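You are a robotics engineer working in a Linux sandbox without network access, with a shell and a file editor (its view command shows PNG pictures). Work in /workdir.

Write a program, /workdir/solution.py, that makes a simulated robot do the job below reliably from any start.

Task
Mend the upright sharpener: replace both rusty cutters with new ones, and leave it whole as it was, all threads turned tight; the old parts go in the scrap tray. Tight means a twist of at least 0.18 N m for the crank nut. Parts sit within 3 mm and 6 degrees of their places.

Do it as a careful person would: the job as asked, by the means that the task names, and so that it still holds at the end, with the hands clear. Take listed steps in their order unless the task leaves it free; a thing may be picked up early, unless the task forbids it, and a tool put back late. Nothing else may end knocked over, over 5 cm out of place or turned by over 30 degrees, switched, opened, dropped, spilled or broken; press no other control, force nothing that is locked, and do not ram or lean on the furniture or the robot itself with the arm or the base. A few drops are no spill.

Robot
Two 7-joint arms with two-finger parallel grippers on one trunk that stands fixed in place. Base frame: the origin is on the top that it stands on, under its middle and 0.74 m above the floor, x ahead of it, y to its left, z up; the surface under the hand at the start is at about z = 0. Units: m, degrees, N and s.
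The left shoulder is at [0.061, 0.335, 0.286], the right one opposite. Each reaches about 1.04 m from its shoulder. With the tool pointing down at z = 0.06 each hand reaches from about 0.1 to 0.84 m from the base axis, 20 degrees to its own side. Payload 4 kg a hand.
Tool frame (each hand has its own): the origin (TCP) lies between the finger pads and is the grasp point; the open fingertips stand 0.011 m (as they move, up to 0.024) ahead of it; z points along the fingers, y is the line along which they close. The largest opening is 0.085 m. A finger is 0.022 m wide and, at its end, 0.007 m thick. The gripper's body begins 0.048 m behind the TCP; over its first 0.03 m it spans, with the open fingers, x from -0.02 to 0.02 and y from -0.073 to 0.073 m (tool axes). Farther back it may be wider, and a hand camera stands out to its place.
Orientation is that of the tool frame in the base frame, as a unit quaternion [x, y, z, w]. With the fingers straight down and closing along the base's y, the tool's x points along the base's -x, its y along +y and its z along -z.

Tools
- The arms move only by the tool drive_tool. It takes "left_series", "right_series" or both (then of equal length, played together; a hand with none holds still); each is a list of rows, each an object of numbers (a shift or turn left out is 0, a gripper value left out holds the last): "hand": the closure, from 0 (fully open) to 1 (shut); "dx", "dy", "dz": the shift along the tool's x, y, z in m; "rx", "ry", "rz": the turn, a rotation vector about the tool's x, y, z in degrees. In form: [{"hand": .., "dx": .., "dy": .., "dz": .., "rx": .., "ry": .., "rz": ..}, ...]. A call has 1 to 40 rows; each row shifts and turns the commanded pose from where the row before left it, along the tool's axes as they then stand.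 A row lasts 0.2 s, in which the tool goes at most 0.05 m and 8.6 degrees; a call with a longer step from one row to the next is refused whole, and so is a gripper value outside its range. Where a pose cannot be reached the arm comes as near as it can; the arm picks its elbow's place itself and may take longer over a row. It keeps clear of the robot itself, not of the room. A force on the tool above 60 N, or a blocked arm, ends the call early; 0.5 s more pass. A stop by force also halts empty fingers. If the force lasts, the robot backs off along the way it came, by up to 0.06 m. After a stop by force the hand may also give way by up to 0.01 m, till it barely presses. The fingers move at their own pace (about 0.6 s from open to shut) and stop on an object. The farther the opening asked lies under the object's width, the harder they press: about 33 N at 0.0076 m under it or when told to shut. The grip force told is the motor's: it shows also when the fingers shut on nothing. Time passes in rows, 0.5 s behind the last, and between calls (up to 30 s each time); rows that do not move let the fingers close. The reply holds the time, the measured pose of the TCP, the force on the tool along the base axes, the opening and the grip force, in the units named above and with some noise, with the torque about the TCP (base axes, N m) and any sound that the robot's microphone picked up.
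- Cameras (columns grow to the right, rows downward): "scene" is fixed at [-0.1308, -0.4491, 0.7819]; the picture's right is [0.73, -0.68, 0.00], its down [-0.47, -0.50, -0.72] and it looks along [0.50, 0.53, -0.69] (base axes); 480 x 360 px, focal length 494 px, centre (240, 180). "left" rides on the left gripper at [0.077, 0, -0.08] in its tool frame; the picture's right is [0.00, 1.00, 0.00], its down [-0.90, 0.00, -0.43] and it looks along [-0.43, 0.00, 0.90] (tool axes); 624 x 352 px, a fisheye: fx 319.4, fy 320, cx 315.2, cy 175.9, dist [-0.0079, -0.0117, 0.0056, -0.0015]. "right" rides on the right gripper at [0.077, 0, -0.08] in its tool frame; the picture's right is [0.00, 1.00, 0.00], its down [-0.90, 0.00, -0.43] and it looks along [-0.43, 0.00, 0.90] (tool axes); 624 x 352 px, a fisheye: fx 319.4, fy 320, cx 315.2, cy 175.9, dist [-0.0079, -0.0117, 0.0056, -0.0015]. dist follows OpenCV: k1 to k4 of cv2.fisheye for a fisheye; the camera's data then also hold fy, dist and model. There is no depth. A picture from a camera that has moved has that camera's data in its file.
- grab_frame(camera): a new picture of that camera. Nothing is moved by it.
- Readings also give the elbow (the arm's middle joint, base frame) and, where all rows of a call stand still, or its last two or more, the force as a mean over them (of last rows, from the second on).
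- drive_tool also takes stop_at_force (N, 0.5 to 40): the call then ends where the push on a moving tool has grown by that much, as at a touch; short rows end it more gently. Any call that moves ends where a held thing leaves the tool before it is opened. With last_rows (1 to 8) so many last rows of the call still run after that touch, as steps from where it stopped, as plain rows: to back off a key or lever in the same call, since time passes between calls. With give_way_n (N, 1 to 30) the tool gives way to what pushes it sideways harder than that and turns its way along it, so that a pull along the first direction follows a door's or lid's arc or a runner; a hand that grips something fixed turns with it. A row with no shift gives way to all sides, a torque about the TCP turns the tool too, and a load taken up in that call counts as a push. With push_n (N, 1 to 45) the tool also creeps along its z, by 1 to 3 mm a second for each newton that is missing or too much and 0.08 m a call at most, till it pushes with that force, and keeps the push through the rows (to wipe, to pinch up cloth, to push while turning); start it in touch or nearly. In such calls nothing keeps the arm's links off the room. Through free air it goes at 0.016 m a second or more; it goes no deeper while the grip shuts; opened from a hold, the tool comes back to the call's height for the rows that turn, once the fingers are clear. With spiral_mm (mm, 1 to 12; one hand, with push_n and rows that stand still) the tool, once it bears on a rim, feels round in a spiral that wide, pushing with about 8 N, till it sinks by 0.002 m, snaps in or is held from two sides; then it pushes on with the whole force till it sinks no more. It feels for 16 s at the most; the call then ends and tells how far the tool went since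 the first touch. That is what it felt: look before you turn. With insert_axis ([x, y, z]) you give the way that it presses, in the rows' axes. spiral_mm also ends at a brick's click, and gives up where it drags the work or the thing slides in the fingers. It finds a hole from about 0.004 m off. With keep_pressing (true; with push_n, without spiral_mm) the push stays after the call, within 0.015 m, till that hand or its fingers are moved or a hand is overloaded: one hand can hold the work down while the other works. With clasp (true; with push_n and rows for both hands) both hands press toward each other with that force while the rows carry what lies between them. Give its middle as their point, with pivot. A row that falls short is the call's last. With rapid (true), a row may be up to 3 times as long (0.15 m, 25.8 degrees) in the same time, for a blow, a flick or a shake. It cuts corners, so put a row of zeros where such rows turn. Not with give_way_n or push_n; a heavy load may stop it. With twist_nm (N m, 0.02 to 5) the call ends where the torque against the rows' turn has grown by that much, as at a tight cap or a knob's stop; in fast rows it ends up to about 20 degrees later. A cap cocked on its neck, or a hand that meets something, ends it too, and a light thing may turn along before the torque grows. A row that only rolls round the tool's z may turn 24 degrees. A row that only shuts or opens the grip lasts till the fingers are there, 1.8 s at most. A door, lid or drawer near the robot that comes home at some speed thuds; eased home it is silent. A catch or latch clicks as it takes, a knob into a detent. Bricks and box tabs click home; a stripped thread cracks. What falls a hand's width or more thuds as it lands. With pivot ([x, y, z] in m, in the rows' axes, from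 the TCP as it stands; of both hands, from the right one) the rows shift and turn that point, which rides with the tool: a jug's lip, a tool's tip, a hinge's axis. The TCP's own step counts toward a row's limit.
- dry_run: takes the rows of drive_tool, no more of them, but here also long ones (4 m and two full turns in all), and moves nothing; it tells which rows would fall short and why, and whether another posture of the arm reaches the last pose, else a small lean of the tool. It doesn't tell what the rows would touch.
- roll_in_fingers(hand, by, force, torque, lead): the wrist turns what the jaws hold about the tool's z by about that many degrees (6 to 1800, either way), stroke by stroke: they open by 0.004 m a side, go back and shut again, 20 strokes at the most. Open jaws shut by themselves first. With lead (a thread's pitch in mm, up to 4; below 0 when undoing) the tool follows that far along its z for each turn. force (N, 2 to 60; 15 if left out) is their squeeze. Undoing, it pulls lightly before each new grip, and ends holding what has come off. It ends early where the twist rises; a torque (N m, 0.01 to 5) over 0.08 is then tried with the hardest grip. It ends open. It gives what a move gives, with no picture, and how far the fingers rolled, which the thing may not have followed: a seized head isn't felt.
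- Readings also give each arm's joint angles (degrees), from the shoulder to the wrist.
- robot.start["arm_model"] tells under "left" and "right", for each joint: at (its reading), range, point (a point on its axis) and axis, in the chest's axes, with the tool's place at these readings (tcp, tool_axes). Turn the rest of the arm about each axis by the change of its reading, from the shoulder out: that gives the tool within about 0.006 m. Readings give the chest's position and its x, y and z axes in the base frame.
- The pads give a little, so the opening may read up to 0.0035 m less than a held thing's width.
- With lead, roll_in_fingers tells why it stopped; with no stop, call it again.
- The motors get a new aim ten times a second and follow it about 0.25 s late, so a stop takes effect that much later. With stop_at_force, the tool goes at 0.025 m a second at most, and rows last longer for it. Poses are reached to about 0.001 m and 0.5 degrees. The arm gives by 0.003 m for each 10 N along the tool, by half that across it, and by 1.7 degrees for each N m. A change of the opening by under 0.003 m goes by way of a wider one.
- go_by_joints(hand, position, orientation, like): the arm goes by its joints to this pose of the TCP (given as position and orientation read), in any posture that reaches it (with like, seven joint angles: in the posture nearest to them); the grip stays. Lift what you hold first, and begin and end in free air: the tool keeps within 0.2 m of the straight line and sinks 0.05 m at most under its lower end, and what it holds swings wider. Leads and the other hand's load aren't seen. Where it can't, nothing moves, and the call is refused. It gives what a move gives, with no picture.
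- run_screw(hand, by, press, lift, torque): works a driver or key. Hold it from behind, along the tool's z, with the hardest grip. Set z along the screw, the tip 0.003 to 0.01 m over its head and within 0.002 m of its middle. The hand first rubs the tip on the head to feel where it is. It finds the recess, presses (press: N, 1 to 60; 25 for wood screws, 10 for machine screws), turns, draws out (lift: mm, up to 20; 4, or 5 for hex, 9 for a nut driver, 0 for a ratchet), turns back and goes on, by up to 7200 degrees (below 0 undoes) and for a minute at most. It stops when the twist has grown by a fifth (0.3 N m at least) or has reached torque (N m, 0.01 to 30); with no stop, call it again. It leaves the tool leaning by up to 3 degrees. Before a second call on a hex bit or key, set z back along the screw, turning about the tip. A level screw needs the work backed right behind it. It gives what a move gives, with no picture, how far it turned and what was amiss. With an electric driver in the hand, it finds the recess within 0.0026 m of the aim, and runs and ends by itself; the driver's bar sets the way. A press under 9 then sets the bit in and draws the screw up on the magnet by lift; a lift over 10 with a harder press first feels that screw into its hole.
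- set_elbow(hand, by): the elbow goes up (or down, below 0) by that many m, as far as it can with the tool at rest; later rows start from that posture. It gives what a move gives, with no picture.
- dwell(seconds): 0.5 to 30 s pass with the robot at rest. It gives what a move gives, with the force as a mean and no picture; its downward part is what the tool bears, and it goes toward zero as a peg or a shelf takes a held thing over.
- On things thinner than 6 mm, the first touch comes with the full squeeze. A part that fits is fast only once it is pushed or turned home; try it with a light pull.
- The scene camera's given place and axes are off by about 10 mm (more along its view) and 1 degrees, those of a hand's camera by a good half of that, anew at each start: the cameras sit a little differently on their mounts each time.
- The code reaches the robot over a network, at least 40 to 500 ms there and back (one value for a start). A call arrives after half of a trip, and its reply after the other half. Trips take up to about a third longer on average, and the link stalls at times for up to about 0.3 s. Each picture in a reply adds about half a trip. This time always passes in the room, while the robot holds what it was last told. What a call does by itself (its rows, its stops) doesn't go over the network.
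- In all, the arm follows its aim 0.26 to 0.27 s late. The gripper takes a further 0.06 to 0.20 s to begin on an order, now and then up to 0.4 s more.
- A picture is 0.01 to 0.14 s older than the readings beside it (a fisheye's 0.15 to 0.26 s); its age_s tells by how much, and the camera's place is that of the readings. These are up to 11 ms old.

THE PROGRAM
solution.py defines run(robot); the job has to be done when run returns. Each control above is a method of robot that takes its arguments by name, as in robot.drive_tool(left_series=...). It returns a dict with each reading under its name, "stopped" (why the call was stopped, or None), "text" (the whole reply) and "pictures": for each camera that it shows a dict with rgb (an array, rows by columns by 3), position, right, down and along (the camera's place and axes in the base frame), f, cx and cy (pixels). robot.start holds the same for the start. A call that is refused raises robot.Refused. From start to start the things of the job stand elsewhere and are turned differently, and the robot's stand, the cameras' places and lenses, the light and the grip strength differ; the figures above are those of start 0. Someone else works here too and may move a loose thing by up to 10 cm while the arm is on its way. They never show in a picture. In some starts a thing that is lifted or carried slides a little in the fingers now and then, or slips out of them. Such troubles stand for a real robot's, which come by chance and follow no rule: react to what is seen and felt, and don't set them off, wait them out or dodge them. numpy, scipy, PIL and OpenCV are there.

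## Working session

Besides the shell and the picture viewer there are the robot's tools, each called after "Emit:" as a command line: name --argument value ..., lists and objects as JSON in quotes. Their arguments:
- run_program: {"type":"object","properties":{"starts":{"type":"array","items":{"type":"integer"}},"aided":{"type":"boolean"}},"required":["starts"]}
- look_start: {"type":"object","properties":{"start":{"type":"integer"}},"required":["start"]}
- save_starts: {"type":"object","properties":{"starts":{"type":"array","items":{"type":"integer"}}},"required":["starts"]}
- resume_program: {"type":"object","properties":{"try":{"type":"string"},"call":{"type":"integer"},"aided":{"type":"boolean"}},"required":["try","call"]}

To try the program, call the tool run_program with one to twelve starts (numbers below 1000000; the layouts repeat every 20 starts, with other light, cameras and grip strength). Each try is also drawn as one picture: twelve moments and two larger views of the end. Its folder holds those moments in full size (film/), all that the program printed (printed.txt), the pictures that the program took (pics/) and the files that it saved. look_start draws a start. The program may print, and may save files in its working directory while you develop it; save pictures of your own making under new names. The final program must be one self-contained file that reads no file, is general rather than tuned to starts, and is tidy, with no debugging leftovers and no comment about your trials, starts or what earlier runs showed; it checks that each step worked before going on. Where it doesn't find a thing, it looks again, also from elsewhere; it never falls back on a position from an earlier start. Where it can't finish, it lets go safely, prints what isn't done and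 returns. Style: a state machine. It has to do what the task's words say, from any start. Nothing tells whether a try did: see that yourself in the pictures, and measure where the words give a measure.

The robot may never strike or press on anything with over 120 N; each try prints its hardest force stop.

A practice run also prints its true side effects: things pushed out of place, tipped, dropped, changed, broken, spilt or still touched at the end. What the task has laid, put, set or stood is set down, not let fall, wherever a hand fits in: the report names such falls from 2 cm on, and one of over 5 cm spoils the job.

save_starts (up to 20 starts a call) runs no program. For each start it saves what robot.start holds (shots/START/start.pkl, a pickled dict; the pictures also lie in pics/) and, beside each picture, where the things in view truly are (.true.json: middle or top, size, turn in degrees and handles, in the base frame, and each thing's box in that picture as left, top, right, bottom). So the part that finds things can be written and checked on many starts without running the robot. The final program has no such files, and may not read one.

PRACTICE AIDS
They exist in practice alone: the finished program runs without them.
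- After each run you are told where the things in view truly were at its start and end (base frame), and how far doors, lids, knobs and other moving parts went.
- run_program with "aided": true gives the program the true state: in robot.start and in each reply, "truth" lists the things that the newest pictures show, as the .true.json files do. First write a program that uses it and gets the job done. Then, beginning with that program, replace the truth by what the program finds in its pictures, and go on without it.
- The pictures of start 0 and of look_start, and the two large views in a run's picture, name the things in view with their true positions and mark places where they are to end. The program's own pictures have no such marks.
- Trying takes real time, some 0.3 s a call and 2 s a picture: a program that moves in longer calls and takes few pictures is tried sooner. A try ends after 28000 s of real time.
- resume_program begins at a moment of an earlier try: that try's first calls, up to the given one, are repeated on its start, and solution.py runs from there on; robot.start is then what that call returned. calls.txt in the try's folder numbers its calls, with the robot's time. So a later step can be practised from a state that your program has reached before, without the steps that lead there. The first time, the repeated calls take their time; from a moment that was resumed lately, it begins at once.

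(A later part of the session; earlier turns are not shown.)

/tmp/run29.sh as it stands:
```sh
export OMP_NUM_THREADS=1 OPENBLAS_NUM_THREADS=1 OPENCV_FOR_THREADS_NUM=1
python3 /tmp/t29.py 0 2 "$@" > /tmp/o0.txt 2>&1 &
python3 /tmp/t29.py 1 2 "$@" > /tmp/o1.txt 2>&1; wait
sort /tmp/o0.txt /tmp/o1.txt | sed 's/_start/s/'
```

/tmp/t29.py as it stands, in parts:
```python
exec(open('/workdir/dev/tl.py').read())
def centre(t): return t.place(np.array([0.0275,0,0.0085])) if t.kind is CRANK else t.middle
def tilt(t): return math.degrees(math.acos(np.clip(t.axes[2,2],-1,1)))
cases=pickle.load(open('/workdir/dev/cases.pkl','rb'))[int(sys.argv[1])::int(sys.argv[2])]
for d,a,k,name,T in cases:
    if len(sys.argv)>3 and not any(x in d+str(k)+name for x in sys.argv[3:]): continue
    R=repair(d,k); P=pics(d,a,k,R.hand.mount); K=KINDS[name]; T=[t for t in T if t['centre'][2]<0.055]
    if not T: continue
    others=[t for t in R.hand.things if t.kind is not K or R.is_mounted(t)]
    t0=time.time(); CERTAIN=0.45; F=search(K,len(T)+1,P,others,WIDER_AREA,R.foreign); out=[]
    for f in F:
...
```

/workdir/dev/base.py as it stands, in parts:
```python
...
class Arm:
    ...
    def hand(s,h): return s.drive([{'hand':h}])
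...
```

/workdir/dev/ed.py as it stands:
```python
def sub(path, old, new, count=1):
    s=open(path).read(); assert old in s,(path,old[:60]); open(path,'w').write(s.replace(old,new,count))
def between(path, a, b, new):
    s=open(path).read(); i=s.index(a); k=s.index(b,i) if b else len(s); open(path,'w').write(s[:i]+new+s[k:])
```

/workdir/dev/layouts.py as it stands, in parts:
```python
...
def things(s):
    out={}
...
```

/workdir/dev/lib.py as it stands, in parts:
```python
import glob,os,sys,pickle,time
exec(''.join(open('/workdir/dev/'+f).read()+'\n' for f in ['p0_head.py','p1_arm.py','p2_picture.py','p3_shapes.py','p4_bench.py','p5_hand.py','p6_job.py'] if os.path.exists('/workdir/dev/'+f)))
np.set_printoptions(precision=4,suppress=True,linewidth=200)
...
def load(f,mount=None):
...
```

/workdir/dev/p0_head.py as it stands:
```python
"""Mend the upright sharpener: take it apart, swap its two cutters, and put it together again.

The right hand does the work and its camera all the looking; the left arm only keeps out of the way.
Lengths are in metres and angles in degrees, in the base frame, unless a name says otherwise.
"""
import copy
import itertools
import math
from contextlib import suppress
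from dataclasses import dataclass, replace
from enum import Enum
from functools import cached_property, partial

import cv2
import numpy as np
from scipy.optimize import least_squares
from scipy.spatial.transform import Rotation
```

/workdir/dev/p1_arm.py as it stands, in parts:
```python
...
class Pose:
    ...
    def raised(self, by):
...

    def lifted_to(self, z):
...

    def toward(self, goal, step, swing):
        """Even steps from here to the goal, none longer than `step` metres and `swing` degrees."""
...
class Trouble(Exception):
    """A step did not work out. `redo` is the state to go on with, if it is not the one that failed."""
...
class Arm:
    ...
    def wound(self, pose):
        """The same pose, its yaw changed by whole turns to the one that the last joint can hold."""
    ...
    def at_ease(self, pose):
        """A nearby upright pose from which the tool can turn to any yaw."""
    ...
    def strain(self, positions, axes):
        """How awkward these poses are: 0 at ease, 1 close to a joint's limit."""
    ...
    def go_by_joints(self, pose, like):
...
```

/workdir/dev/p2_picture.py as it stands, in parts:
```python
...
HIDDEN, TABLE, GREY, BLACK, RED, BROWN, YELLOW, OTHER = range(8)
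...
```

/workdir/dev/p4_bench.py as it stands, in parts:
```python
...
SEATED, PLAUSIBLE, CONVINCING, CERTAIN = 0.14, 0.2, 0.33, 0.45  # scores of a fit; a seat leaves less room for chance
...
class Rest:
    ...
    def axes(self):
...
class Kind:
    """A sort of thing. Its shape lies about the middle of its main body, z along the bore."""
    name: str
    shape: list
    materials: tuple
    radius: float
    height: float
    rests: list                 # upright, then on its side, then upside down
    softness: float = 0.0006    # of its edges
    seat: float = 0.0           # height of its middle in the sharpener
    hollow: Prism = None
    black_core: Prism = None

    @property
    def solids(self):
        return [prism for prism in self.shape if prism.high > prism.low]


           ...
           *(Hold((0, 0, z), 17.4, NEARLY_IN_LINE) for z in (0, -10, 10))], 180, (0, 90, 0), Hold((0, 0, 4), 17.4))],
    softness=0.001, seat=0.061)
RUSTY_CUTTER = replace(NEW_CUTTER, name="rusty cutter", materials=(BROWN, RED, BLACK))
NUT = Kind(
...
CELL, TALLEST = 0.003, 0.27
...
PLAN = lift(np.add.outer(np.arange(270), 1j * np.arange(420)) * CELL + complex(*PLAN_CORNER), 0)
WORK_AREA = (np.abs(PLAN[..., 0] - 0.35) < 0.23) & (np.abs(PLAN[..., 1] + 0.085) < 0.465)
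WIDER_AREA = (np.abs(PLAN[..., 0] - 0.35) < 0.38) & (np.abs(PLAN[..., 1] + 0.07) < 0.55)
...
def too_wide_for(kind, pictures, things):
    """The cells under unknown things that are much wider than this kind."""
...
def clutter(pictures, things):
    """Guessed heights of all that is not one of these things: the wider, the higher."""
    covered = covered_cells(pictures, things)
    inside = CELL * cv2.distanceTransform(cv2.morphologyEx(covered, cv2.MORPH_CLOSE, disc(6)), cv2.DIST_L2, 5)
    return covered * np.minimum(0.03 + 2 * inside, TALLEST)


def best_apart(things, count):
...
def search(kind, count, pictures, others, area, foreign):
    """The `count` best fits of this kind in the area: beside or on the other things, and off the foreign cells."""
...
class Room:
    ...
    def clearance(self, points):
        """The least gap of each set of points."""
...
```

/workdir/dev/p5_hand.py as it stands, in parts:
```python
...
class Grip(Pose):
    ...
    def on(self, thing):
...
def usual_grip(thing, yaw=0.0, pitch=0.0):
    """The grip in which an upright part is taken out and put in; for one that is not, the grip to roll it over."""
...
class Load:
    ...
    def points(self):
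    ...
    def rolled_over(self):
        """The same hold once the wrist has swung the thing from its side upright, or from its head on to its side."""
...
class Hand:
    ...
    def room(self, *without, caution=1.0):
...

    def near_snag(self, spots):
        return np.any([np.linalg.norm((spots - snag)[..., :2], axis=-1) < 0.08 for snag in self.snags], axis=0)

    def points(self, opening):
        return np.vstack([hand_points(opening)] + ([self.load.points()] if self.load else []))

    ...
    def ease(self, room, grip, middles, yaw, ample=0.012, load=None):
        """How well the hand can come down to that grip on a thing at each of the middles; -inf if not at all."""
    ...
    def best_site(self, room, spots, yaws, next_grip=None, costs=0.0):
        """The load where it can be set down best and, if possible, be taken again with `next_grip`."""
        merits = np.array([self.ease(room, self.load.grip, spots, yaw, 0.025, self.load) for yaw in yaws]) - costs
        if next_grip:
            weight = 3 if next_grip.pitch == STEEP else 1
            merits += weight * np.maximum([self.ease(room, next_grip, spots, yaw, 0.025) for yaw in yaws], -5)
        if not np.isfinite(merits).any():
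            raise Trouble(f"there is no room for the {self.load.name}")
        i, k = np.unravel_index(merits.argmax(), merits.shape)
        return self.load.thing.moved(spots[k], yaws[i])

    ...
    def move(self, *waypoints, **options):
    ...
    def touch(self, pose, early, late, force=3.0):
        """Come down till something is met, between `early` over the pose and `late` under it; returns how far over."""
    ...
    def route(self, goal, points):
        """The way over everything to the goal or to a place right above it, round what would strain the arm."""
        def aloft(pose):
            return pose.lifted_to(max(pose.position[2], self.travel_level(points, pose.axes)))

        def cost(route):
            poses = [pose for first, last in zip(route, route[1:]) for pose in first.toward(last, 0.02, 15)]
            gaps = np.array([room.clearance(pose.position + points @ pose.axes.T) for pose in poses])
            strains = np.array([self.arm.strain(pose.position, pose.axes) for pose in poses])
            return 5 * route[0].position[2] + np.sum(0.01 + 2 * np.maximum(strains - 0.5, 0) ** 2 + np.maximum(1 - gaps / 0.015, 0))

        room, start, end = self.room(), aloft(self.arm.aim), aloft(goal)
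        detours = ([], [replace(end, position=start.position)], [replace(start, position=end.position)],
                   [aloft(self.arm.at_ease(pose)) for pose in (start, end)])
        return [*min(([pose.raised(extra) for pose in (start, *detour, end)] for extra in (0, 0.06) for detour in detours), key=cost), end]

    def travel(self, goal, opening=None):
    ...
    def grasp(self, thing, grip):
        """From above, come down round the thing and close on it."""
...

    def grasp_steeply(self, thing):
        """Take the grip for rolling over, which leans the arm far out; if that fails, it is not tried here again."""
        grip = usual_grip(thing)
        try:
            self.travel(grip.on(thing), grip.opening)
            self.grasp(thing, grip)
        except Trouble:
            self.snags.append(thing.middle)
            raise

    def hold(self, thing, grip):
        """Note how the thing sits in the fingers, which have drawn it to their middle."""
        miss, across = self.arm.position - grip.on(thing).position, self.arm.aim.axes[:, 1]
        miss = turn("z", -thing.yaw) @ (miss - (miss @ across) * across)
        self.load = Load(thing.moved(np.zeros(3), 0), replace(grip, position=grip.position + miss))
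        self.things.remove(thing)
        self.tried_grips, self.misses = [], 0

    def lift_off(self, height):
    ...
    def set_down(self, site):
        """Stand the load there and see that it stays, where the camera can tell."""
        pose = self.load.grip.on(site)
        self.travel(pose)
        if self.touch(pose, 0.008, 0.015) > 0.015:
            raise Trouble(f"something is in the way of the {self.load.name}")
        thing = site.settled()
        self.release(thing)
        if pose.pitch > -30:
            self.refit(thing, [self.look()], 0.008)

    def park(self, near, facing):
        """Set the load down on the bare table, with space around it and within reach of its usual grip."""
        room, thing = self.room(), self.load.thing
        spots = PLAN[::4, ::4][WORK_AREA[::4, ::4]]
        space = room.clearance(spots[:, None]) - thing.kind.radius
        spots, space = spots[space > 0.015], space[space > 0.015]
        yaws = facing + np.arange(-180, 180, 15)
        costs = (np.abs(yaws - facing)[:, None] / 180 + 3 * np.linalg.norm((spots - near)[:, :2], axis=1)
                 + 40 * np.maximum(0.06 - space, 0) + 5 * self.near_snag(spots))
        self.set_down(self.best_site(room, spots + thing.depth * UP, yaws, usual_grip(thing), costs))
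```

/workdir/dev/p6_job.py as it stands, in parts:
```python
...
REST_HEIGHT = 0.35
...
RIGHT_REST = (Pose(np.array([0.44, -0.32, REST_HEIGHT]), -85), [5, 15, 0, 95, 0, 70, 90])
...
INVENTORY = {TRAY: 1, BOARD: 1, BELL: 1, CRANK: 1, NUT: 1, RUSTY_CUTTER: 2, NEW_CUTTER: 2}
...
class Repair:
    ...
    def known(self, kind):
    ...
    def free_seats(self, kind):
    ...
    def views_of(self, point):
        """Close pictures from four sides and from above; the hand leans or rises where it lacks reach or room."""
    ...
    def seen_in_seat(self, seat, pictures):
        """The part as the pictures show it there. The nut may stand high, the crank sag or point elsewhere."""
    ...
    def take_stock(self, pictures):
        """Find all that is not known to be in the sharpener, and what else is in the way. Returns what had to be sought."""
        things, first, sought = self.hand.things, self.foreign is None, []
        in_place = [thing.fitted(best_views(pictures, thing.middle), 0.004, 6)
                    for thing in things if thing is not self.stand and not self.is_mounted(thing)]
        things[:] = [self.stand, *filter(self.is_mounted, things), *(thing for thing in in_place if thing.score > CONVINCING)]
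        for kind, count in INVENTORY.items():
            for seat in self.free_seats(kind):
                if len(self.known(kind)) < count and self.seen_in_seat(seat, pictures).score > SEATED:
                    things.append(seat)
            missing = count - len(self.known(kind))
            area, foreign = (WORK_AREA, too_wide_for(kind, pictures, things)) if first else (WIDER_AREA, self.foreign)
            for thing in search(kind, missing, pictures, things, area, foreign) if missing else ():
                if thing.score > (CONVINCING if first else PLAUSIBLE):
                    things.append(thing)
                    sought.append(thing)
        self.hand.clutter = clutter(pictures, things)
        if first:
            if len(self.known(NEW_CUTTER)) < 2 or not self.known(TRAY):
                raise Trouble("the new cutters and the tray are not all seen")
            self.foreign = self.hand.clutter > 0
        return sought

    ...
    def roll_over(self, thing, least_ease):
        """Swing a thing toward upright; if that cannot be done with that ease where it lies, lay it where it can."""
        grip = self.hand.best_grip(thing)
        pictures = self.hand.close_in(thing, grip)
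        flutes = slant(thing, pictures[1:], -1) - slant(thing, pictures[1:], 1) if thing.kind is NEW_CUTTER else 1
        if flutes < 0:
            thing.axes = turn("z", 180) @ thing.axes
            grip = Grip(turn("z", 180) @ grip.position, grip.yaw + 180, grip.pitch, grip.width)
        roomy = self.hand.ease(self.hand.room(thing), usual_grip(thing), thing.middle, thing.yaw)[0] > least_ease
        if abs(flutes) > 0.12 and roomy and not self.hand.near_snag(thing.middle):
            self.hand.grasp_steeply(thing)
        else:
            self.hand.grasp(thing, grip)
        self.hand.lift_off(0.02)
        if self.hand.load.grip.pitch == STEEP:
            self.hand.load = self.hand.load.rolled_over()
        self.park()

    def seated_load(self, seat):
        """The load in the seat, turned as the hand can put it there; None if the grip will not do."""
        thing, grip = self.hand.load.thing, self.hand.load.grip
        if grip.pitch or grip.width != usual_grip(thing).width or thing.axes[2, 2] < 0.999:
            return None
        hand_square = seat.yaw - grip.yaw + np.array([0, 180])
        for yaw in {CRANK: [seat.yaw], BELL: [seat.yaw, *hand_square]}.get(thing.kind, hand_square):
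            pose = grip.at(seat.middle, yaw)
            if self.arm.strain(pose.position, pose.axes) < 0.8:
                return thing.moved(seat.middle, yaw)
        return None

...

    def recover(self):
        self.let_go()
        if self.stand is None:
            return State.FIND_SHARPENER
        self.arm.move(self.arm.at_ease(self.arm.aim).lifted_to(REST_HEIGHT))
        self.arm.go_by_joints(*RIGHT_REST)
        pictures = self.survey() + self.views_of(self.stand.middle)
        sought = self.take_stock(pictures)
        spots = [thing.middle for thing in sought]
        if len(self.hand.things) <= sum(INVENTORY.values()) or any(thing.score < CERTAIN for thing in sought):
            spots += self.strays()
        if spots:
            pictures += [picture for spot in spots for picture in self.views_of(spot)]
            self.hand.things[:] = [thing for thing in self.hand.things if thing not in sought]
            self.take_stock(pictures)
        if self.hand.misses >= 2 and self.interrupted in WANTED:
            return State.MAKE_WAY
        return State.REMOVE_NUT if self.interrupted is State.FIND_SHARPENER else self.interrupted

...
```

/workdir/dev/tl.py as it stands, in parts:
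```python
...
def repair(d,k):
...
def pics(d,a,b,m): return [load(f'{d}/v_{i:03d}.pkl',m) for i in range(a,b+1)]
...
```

View /workdir/runs/032_start110/film.png

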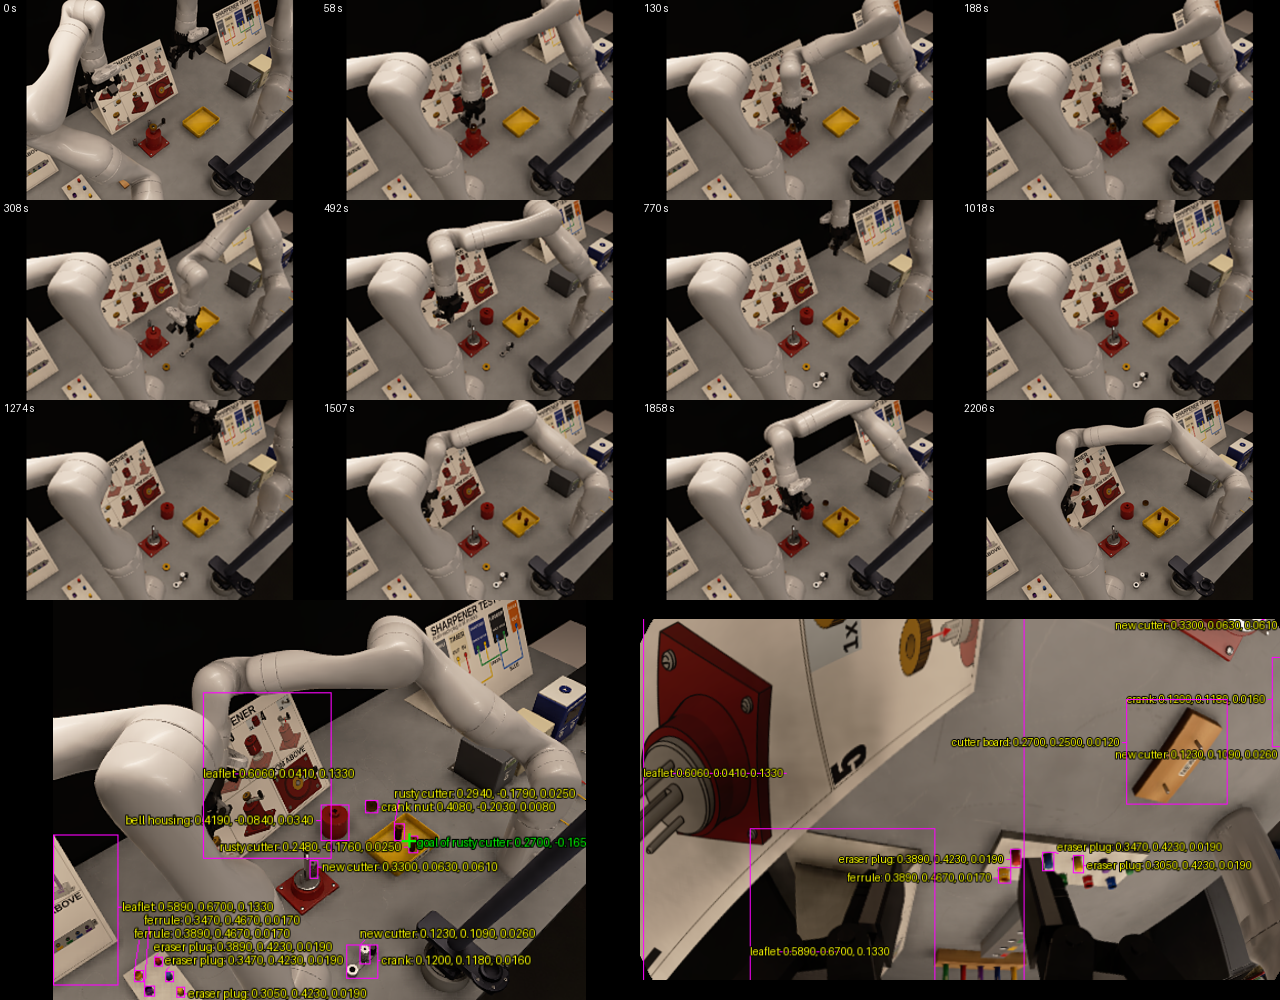

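```bash
cd /workdir/dev; awk '/picture 110$/{f=1} /picture 116$/{exit} f' ../runs/032_start110/log.txt | sed 's/ | hardest.*//' | cut -c1-170; awk '/PRACTICE DROP/{f=1} f' ../runs/032_start110/log.txt | grep "^     new cutter\|^     crank \[\|make_way\|^> pick\|^> roll\|^> set_down\|^! TROUBLE in \(fit_cut\|recover\|make\)" | grep -v "0.061 " | cut -c1-110 | head -70
```

```text
  #483 picture 110
  #484 [1069]  27r  [0.3653, 0.0387, 0.1728] y-49.9 p15.2 F [-0.1, -0.2, -0.5] Tz 0.05 w 0.0457 J [17, 36, -37, 93, 7, 55, 78]  
  #485 [1070]  1r  [0.3653, 0.0387, 0.1728] y-50.0 p15.2 F [-0.4, -0.4, 0.2] Tz -0.04 w 0.0457 J [17, 36, -37, 93, 7, 55, 78]  
  #486 picture 111
> take_stock
  seat new cutter 0.08 [0.3315 0.0945 0.061 ] y-90.1
  stock 
     sharpener [0.3305 0.0799 0.    ] y-90 r0 1.00 
     new cutter [0.3305 0.0624 0.061 ] y-45 r0 1.00 
     scrap tray [ 0.2714 -0.166   0.014 ] y90 r0 0.73 
     cutter board [0.2705 0.2506 0.006 ] y90 r0 0.58 
     crank nut [0.2051 0.1196 0.0075] y-90 r0 0.70 
     rusty cutter [ 0.2949 -0.1797  0.025 ] y-45 r0 0.63 
     rusty cutter [ 0.2483 -0.1769  0.025 ] y-180 r0 0.62 
     crank [0.1197 0.1449 0.007 ] y-87 r0 0.40 
     bell housing [0.4333 0.0033 0.034 ] y0 r0 0.60 
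     new cutter [ 0.6525 -0.2262  0.0108] y-1 r1 0.29
> strays
> views_of
  #487 [1084]  17r  [0.6531, -0.2266, 0.1752] y-59.6 p22.1 F [0.2, 0.1, 0.8] Tz 0.01 w 0.0457 J [-10, 58, -30, 46, 4, 88, 111]  the right forearm leant on something, up t
  #488 [1085]  1r  [0.6536, -0.2264, 0.1751] y-59.6 p22.2 F [-0.4, -0.7, -0.4] Tz 0.01 w 0.0457 J [-10, 58, -30, 46, 4, 88, 111]  the right forearm leant on something, up
  #489 picture 112
  #490 [1089]  12r  [0.653, -0.2262, 0.1759] y-139.5 p0.1 F [0.2, -0.7, 1.6] Tz 0.06 w 0.0457 J [8, 46, -3, 62, 2, 72, 29]  the right forearm leant on something, up to 6 
  #491 [1089]  1r  [0.6531, -0.2263, 0.1754] y-139.5 p0.0 F [0.1, -1.0, 0.5] Tz 0.01 w 0.0457 J [9, 46, -3, 62, 2, 72, 29]  hardest press of base, trunk or arm so far: 38
  #492 picture 113
  #493 [1093]  11r  [0.6527, -0.2263, 0.1763] y-219.6 p0.0 F [0.2, -0.9, 0.5] Tz 0.0 w 0.0457 J [17, 46, 15, 62, -11, 74, -42]  hardest press of base, trunk or arm so far
  #494 [1094]  1r  [0.6525, -0.2264, 0.1761] y-219.6 p-0.0 F [0.0, 0.0, 0.6] Tz 0.01 w 0.0457 J [17, 46, 15, 62, -11, 74, -42]  hardest press of base, trunk or arm so far
  #495 picture 114
  #496 [1097]  11r  [0.6522, -0.2261, 0.1759] y60.3 p-0.2 F [-0.1, -0.5, 0.6] Tz 0.03 w 0.0457 J [25, 48, 34, 63, -26, 76, -114]  hardest press of base, trunk or arm so f
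  #497 [1098]  1r  [0.6522, -0.2262, 0.176] y60.4 p-0.2 F [-0.7, -0.4, -0.3] Tz 0.01 w 0.0457 J [25, 48, 34, 63, -26, 76, -114]  hardest press of base, trunk or arm so fa
  #498 picture 115
  #499 [1106]  33r  [0.6816, -0.2777, 0.1751] y-54.6 p14.1 F [-1.2, 0.6, 0.0] Tz -0.02 w 0.0457 J [-11, 57, -28, 46, 9, 84, 119] stopped in row 33 (right hand): the arm w
! TROUBLE in views_of the hand did not get through (stopped in row 33 (right hand): the arm was blocked (hand on something outside); the commanded pose is now the measure
! TROUBLE in recover the hand did not get through (stopped in row 33 (right hand): the arm was blocked (hand on something outside); the commanded pose is now the measured
> recover
> let_go
  #500 [1108]  1r {'stop_at_force': 20.0} [0.666, -0.2801, 0.1765] y-54.5 p14.2 F [0.1, 0.2, 0.4] Tz 0.01 w 0.0457 J [-12, 55, -28, 49, 9, 84, 118] stopped in row 1 (righ
! TROUBLE in let_go the hand did not get through (stopped in row 1 (right hand): the arm was blocked (forearm on something outside); the commanded pose is now the measure
! TROUBLE in recover the hand did not get through (stopped in row 1 (right hand): the arm was blocked (forearm on something outside); the commanded pose is now the measur
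> recover
> let_go
  #501 [1108]  1r {'stop_at_force': 20.0} [0.6654, -0.2797, 0.1804] y-54.5 p14.2 F [-0.2, -0.2, 0.5] Tz -0.01 w 0.0457 J [-10, 56, -27, 45, 10, 88, 118]  hardest press of
  #502 [1111]  7r  [0.4618, -0.338, 0.3497] y-54.6 p0.1 F [0.0, 0.1, -0.5] Tz -0.01 w 0.0457 J [-24, 14, -30, 84, 7, 83, 120]  hardest press of base, trunk or arm so far:
  #503 [1113] go_by_joints 0r {'hand': 'right'} [0.4404, -0.3198, 0.3496] y-84.8 p-0.2 F [-0.2, -0.7, -0.8] Tz 0.02 w 0.0457 J [-2, 10, -4, 88, 1, 82, 93]  hardest press 
> survey
  #504 [1116]  9r  [0.4053, -0.4069, 0.2792] y-50.3 p0.2 F [1.0, 1.3, 1.0] Tz 0.05 w 0.0001 J [-15, 8, -2, 103, 0, 69, 142]  hardest press of base, trunk or arm so far: 5
  #505 [1116]  1r  [0.4054, -0.4067, 0.2792] y-50.4 p0.2 F [1.5, 0.2, 0.2] Tz 0.04 w 0.0001 J [-15, 8, -2, 103, 0, 69, 142]  hardest press of base, trunk or arm so far: 5
! TROUBLE in fit_cutters practice
     new cutter [0.4231 0.0257 0.021 ] y0 r0 0.62 
     crank [0.2049 0.0233 0.007 ] y-89 r0 0.42 
     new cutter [0.4231 0.0257 0.021 ] y0 r0 0.62 
     crank [0.2049 0.0231 0.007 ] y-89 r0 0.43 
> pick new cutter [0.4231 0.0257 0.021 ] y0
! TROUBLE in fit_cutters the hand did not get through (stopped in row 3 (right hand): the force on the tool ch
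> set_down new cutter [0.12  0.132 0.021] y-90
! TROUBLE in recover practice
     crank [0.2048 0.0231 0.007 ] y-89 r0 0.44 
     new cutter [ 0.4291 -0.0963  0.021 ] y0 r0 0.48
     crank [0.2048 0.0233 0.007 ] y-89 r0 0.43 
     new cutter [ 0.4286 -0.0961  0.021 ] y0 r0 0.64
> make_way
> pick crank [0.2048 0.0233 0.007 ] y-89
> set_down crank [0.12  0.144 0.007] y-90
     new cutter [ 0.4291 -0.0965  0.021 ] y0 r0 0.38 
     crank [0.1197 0.1449 0.007 ] y-88 r0 0.40
     new cutter [ 0.4291 -0.0965  0.021 ] y0 r0 0.38 
     crank [0.12   0.1449 0.007 ] y-88 r0 0.45
> pick new cutter [ 0.4291 -0.0965  0.021 ] y0
! TROUBLE in fit_cutters no new cutter was found
     crank [0.1198 0.1451 0.007 ] y-88 r0 0.38 
     crank [0.1198 0.1451 0.007 ] y-88 r0 0.40 
! TROUBLE in fit_cutters no new cutter was found
     crank [0.1197 0.1449 0.007 ] y-87 r0 0.40 
     new cutter [ 0.6525 -0.2262  0.0108] y-1 r1 0.29
! TROUBLE in recover the hand did not get through (stopped in row 33 (right hand): the arm was blocked (hand o
! TROUBLE in recover the hand did not get through (stopped in row 1 (right hand): the arm was blocked (forearm
     crank [0.1197 0.1449 0.007 ] y-88 r0 0.42 
     new cutter [0.4942 0.2259 0.0083] y88 r1 0.27
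     crank [0.1197 0.1449 0.007 ] y-88 r0 0.43 
     new cutter [0.4947 0.2207 0.0083] y96 r1 0.30
> make_way
> pick bell housing [0.4332 0.0035 0.034 ] y0
> set_down bell housing [ 0.42  -0.084  0.034] y-90
     crank [0.1196 0.1451 0.007 ] y-88 r0 0.40 
     new cutter [0.4944 0.2254 0.0083] y88 r1 0.27
     crank [0.1197 0.1449 0.007 ] y-88 r0 0.42 
     new cutter [0.4948 0.2207 0.0083] y96 r1 0.30
> roll_over new cutter [0.4948 0.2207 0.0083] y96 L
! TROUBLE in fit_cutters the hand has no way to the new cutter
     crank [0.1197 0.1447 0.007 ] y-88 r0 0.38 
     new cutter [0.4945 0.2247 0.0083] y88 r1 0.27
     crank [0.12   0.1449 0.007 ] y-88 r0 0.45 
     new cutter [0.4949 0.2207 0.0083] y96 r1 0.30
> roll_over new cutter [0.4949 0.2207 0.0083] y96 L
! TROUBLE in fit_cutters the hand has no way to the new cutter
     crank [0.1198 0.1447 0.007 ] y-87 r0 0.40 
     new cutter [0.4943 0.2335 0.0083] y62 r1 0.28
     crank [0.1197 0.1447 0.007 ] y-87 r0 0.41 
     new cutter [0.4947 0.2224 0.0083] y88 r1 0.26
> make_way
> pick crank nut [0.2055 0.1194 0.0075] y-90
> set_down crank nut [ 0.408  -0.204   0.0075] y-90
     crank [0.1196 0.1447 0.007 ] y-88 r0 0.41 
     new cutter [0.4945 0.2251 0.0083] y88 r1 0.27
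     crank [0.1196 0.1447 0.007 ] y-87 r0 0.41 
     new cutter [0.4947 0.2207 0.0083] y96 r1 0.30
> roll_over new cutter [0.4947 0.2207 0.0083] y96 L
! TROUBLE in fit_cutters the hand has no way to the new cutter
     crank [0.1197 0.1449 0.007 ] y-88 r0 0.42 
     new cutter [0.4942 0.2244 0.0083] y88 r1 0.26
     crank [0.12   0.1449 0.007 ] y-88 r0 0.47 
     new cutter [0.4947 0.2207 0.0083] y97 r1 0.29
> roll_over new cutter [0.4947 0.2207 0.0083] y97 L
! TROUBLE in fit_cutters the hand has no way to the new cutter
     crank [0.1197 0.1447 0.007 ] y-88 r0 0.39 
     new cutter [0.4944 0.2251 0.0083] y88 r1 0.28
     crank [0.12   0.1449 0.007 ] y-88 r0 0.45 
```

```bash
cd /workdir/dev; grep -v picture ../runs/032_start116/log.txt | grep "#\|^> " | awk '{print}' | sed 's/ F \[[^]]*\] Tz [^ ]*//; s/{.*}//' | awk '/J \[-[5-9][0-9],|J \[-1[0-9][0-9],/{if(!n++)first=NR} {l[NR]=$0} END{for(i=first-16;i<first+8;i++)print l[i]}' | cut -c1-140
```

```text
  #94 [274] go_by_joints 0r  [0.4402, -0.3208, 0.3503] y-85.1 p-0.1 w 0.0139 J [-3, 10, -6, 88, 1, 83, 92]  
> survey
  #95 [276]  6r  [0.3988, -0.3588, 0.2804] y-49.9 p-0.2 w 0.0 J [-11, 7, -7, 105, 1, 69, 134]  
  #96 [277]  1r  [0.3989, -0.3588, 0.2803] y-50.1 p-0.0 w 0.0 J [-11, 7, -7, 105, 1, 69, 134]  
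  #98 [282]  16r  [0.3971, -0.2788, 0.2803] y-170.0 p0.1 w 0.0 J [6, 7, -3, 105, 0, 69, 1]  
  #99 [283]  1r  [0.3972, -0.2789, 0.2804] y-169.9 p0.1 w 0.0 J [6, 7, -3, 105, 0, 69, 2]  
  #101 [285]  7r  [0.3596, -0.0582, 0.2599] y-179.9 p0.0 w 0.0 J [34, 16, -11, 97, 3, 67, -45]  
  #102 [286]  1r  [0.3597, -0.0585, 0.2603] y-179.9 p0.0 w 0.0 J [34, 16, -11, 97, 3, 67, -45]  
  #104 [289]  8r  [0.3379, 0.1791, 0.2591] y-179.9 p0.0 w 0.0 J [56, 40, -11, 58, 7, 82, -66]  
  #105 [290]  1r  [0.3379, 0.1791, 0.2591] y-179.9 p0.0 w 0.0 J [56, 40, -11, 58, 7, 82, -66]  
  #107 [292]  6r  [0.247, 0.2103, 0.2607] y-140.0 p0.0 w 0.0 J [62, 40, -20, 60, 13, 82, -39]  
  #108 [293]  1r  [0.2473, 0.2102, 0.2606] y-140.1 p0.0 w 0.0 J [61, 40, -20, 60, 13, 82, -39]  
  #110 [298]  19r  [0.2565, 0.1409, 0.2493] y0.2 p15.1 w 0.0 J [33, 48, -60, 68, 25, 86, 95]  
  #111 [299]  1r  [0.2566, 0.1409, 0.2494] y0.2 p15.1 w 0.0 J [33, 48, -60, 68, 25, 86, 95]  
  #113 [302]  8r  [0.2966, -0.0494, 0.25] y-10.1 p15.0 w 0.0 J [-3, 34, -69, 96, 18, 75, 102]  
  #114 [303]  1r  [0.2963, -0.0489, 0.25] y-10.1 p15.0 w 0.0 J [-3, 34, -69, 96, 18, 75, 102]  
  #116 [307]  14r  [0.3179, -0.2582, 0.2394] y-60.0 p20.1 w 0.0 J [-61, 19, -72, 115, -1, 65, 110]  
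  #117 [308]  1r  [0.3178, -0.2583, 0.2394] y-60.0 p20.0 w 0.0 J [-61, 19, -72, 115, -1, 65, 110]  
> views_of
  #119 [310]  7r  [0.2804, -0.1189, 0.175] y-25.2 p-0.0 w 0.0456 J [-5, 21, -62, 121, 24, 51, 84]  
  #120 [311]  1r  [0.2802, -0.1188, 0.1749] y-25.3 p-0.0 w 0.0456 J [-6, 21, -62, 121, 24, 51, 84]  
  #122 [314]  11r  [0.2791, -0.1194, 0.1752] y-105.2 p-0.1 w 0.0456 J [9, 14, -41, 122, 12, 48, 17]  
  #123 [315]  1r  [0.2792, -0.1195, 0.1752] y-105.2 p-0.1 w 0.0456 J [9, 14, -41, 122, 12, 48, 17]  
  #125 [319]  11r  [0.2792, -0.1198, 0.1754] y-185.3 p0.1 w 0.0456 J [23, 12, -24, 122, 7, 47, -56]  
```

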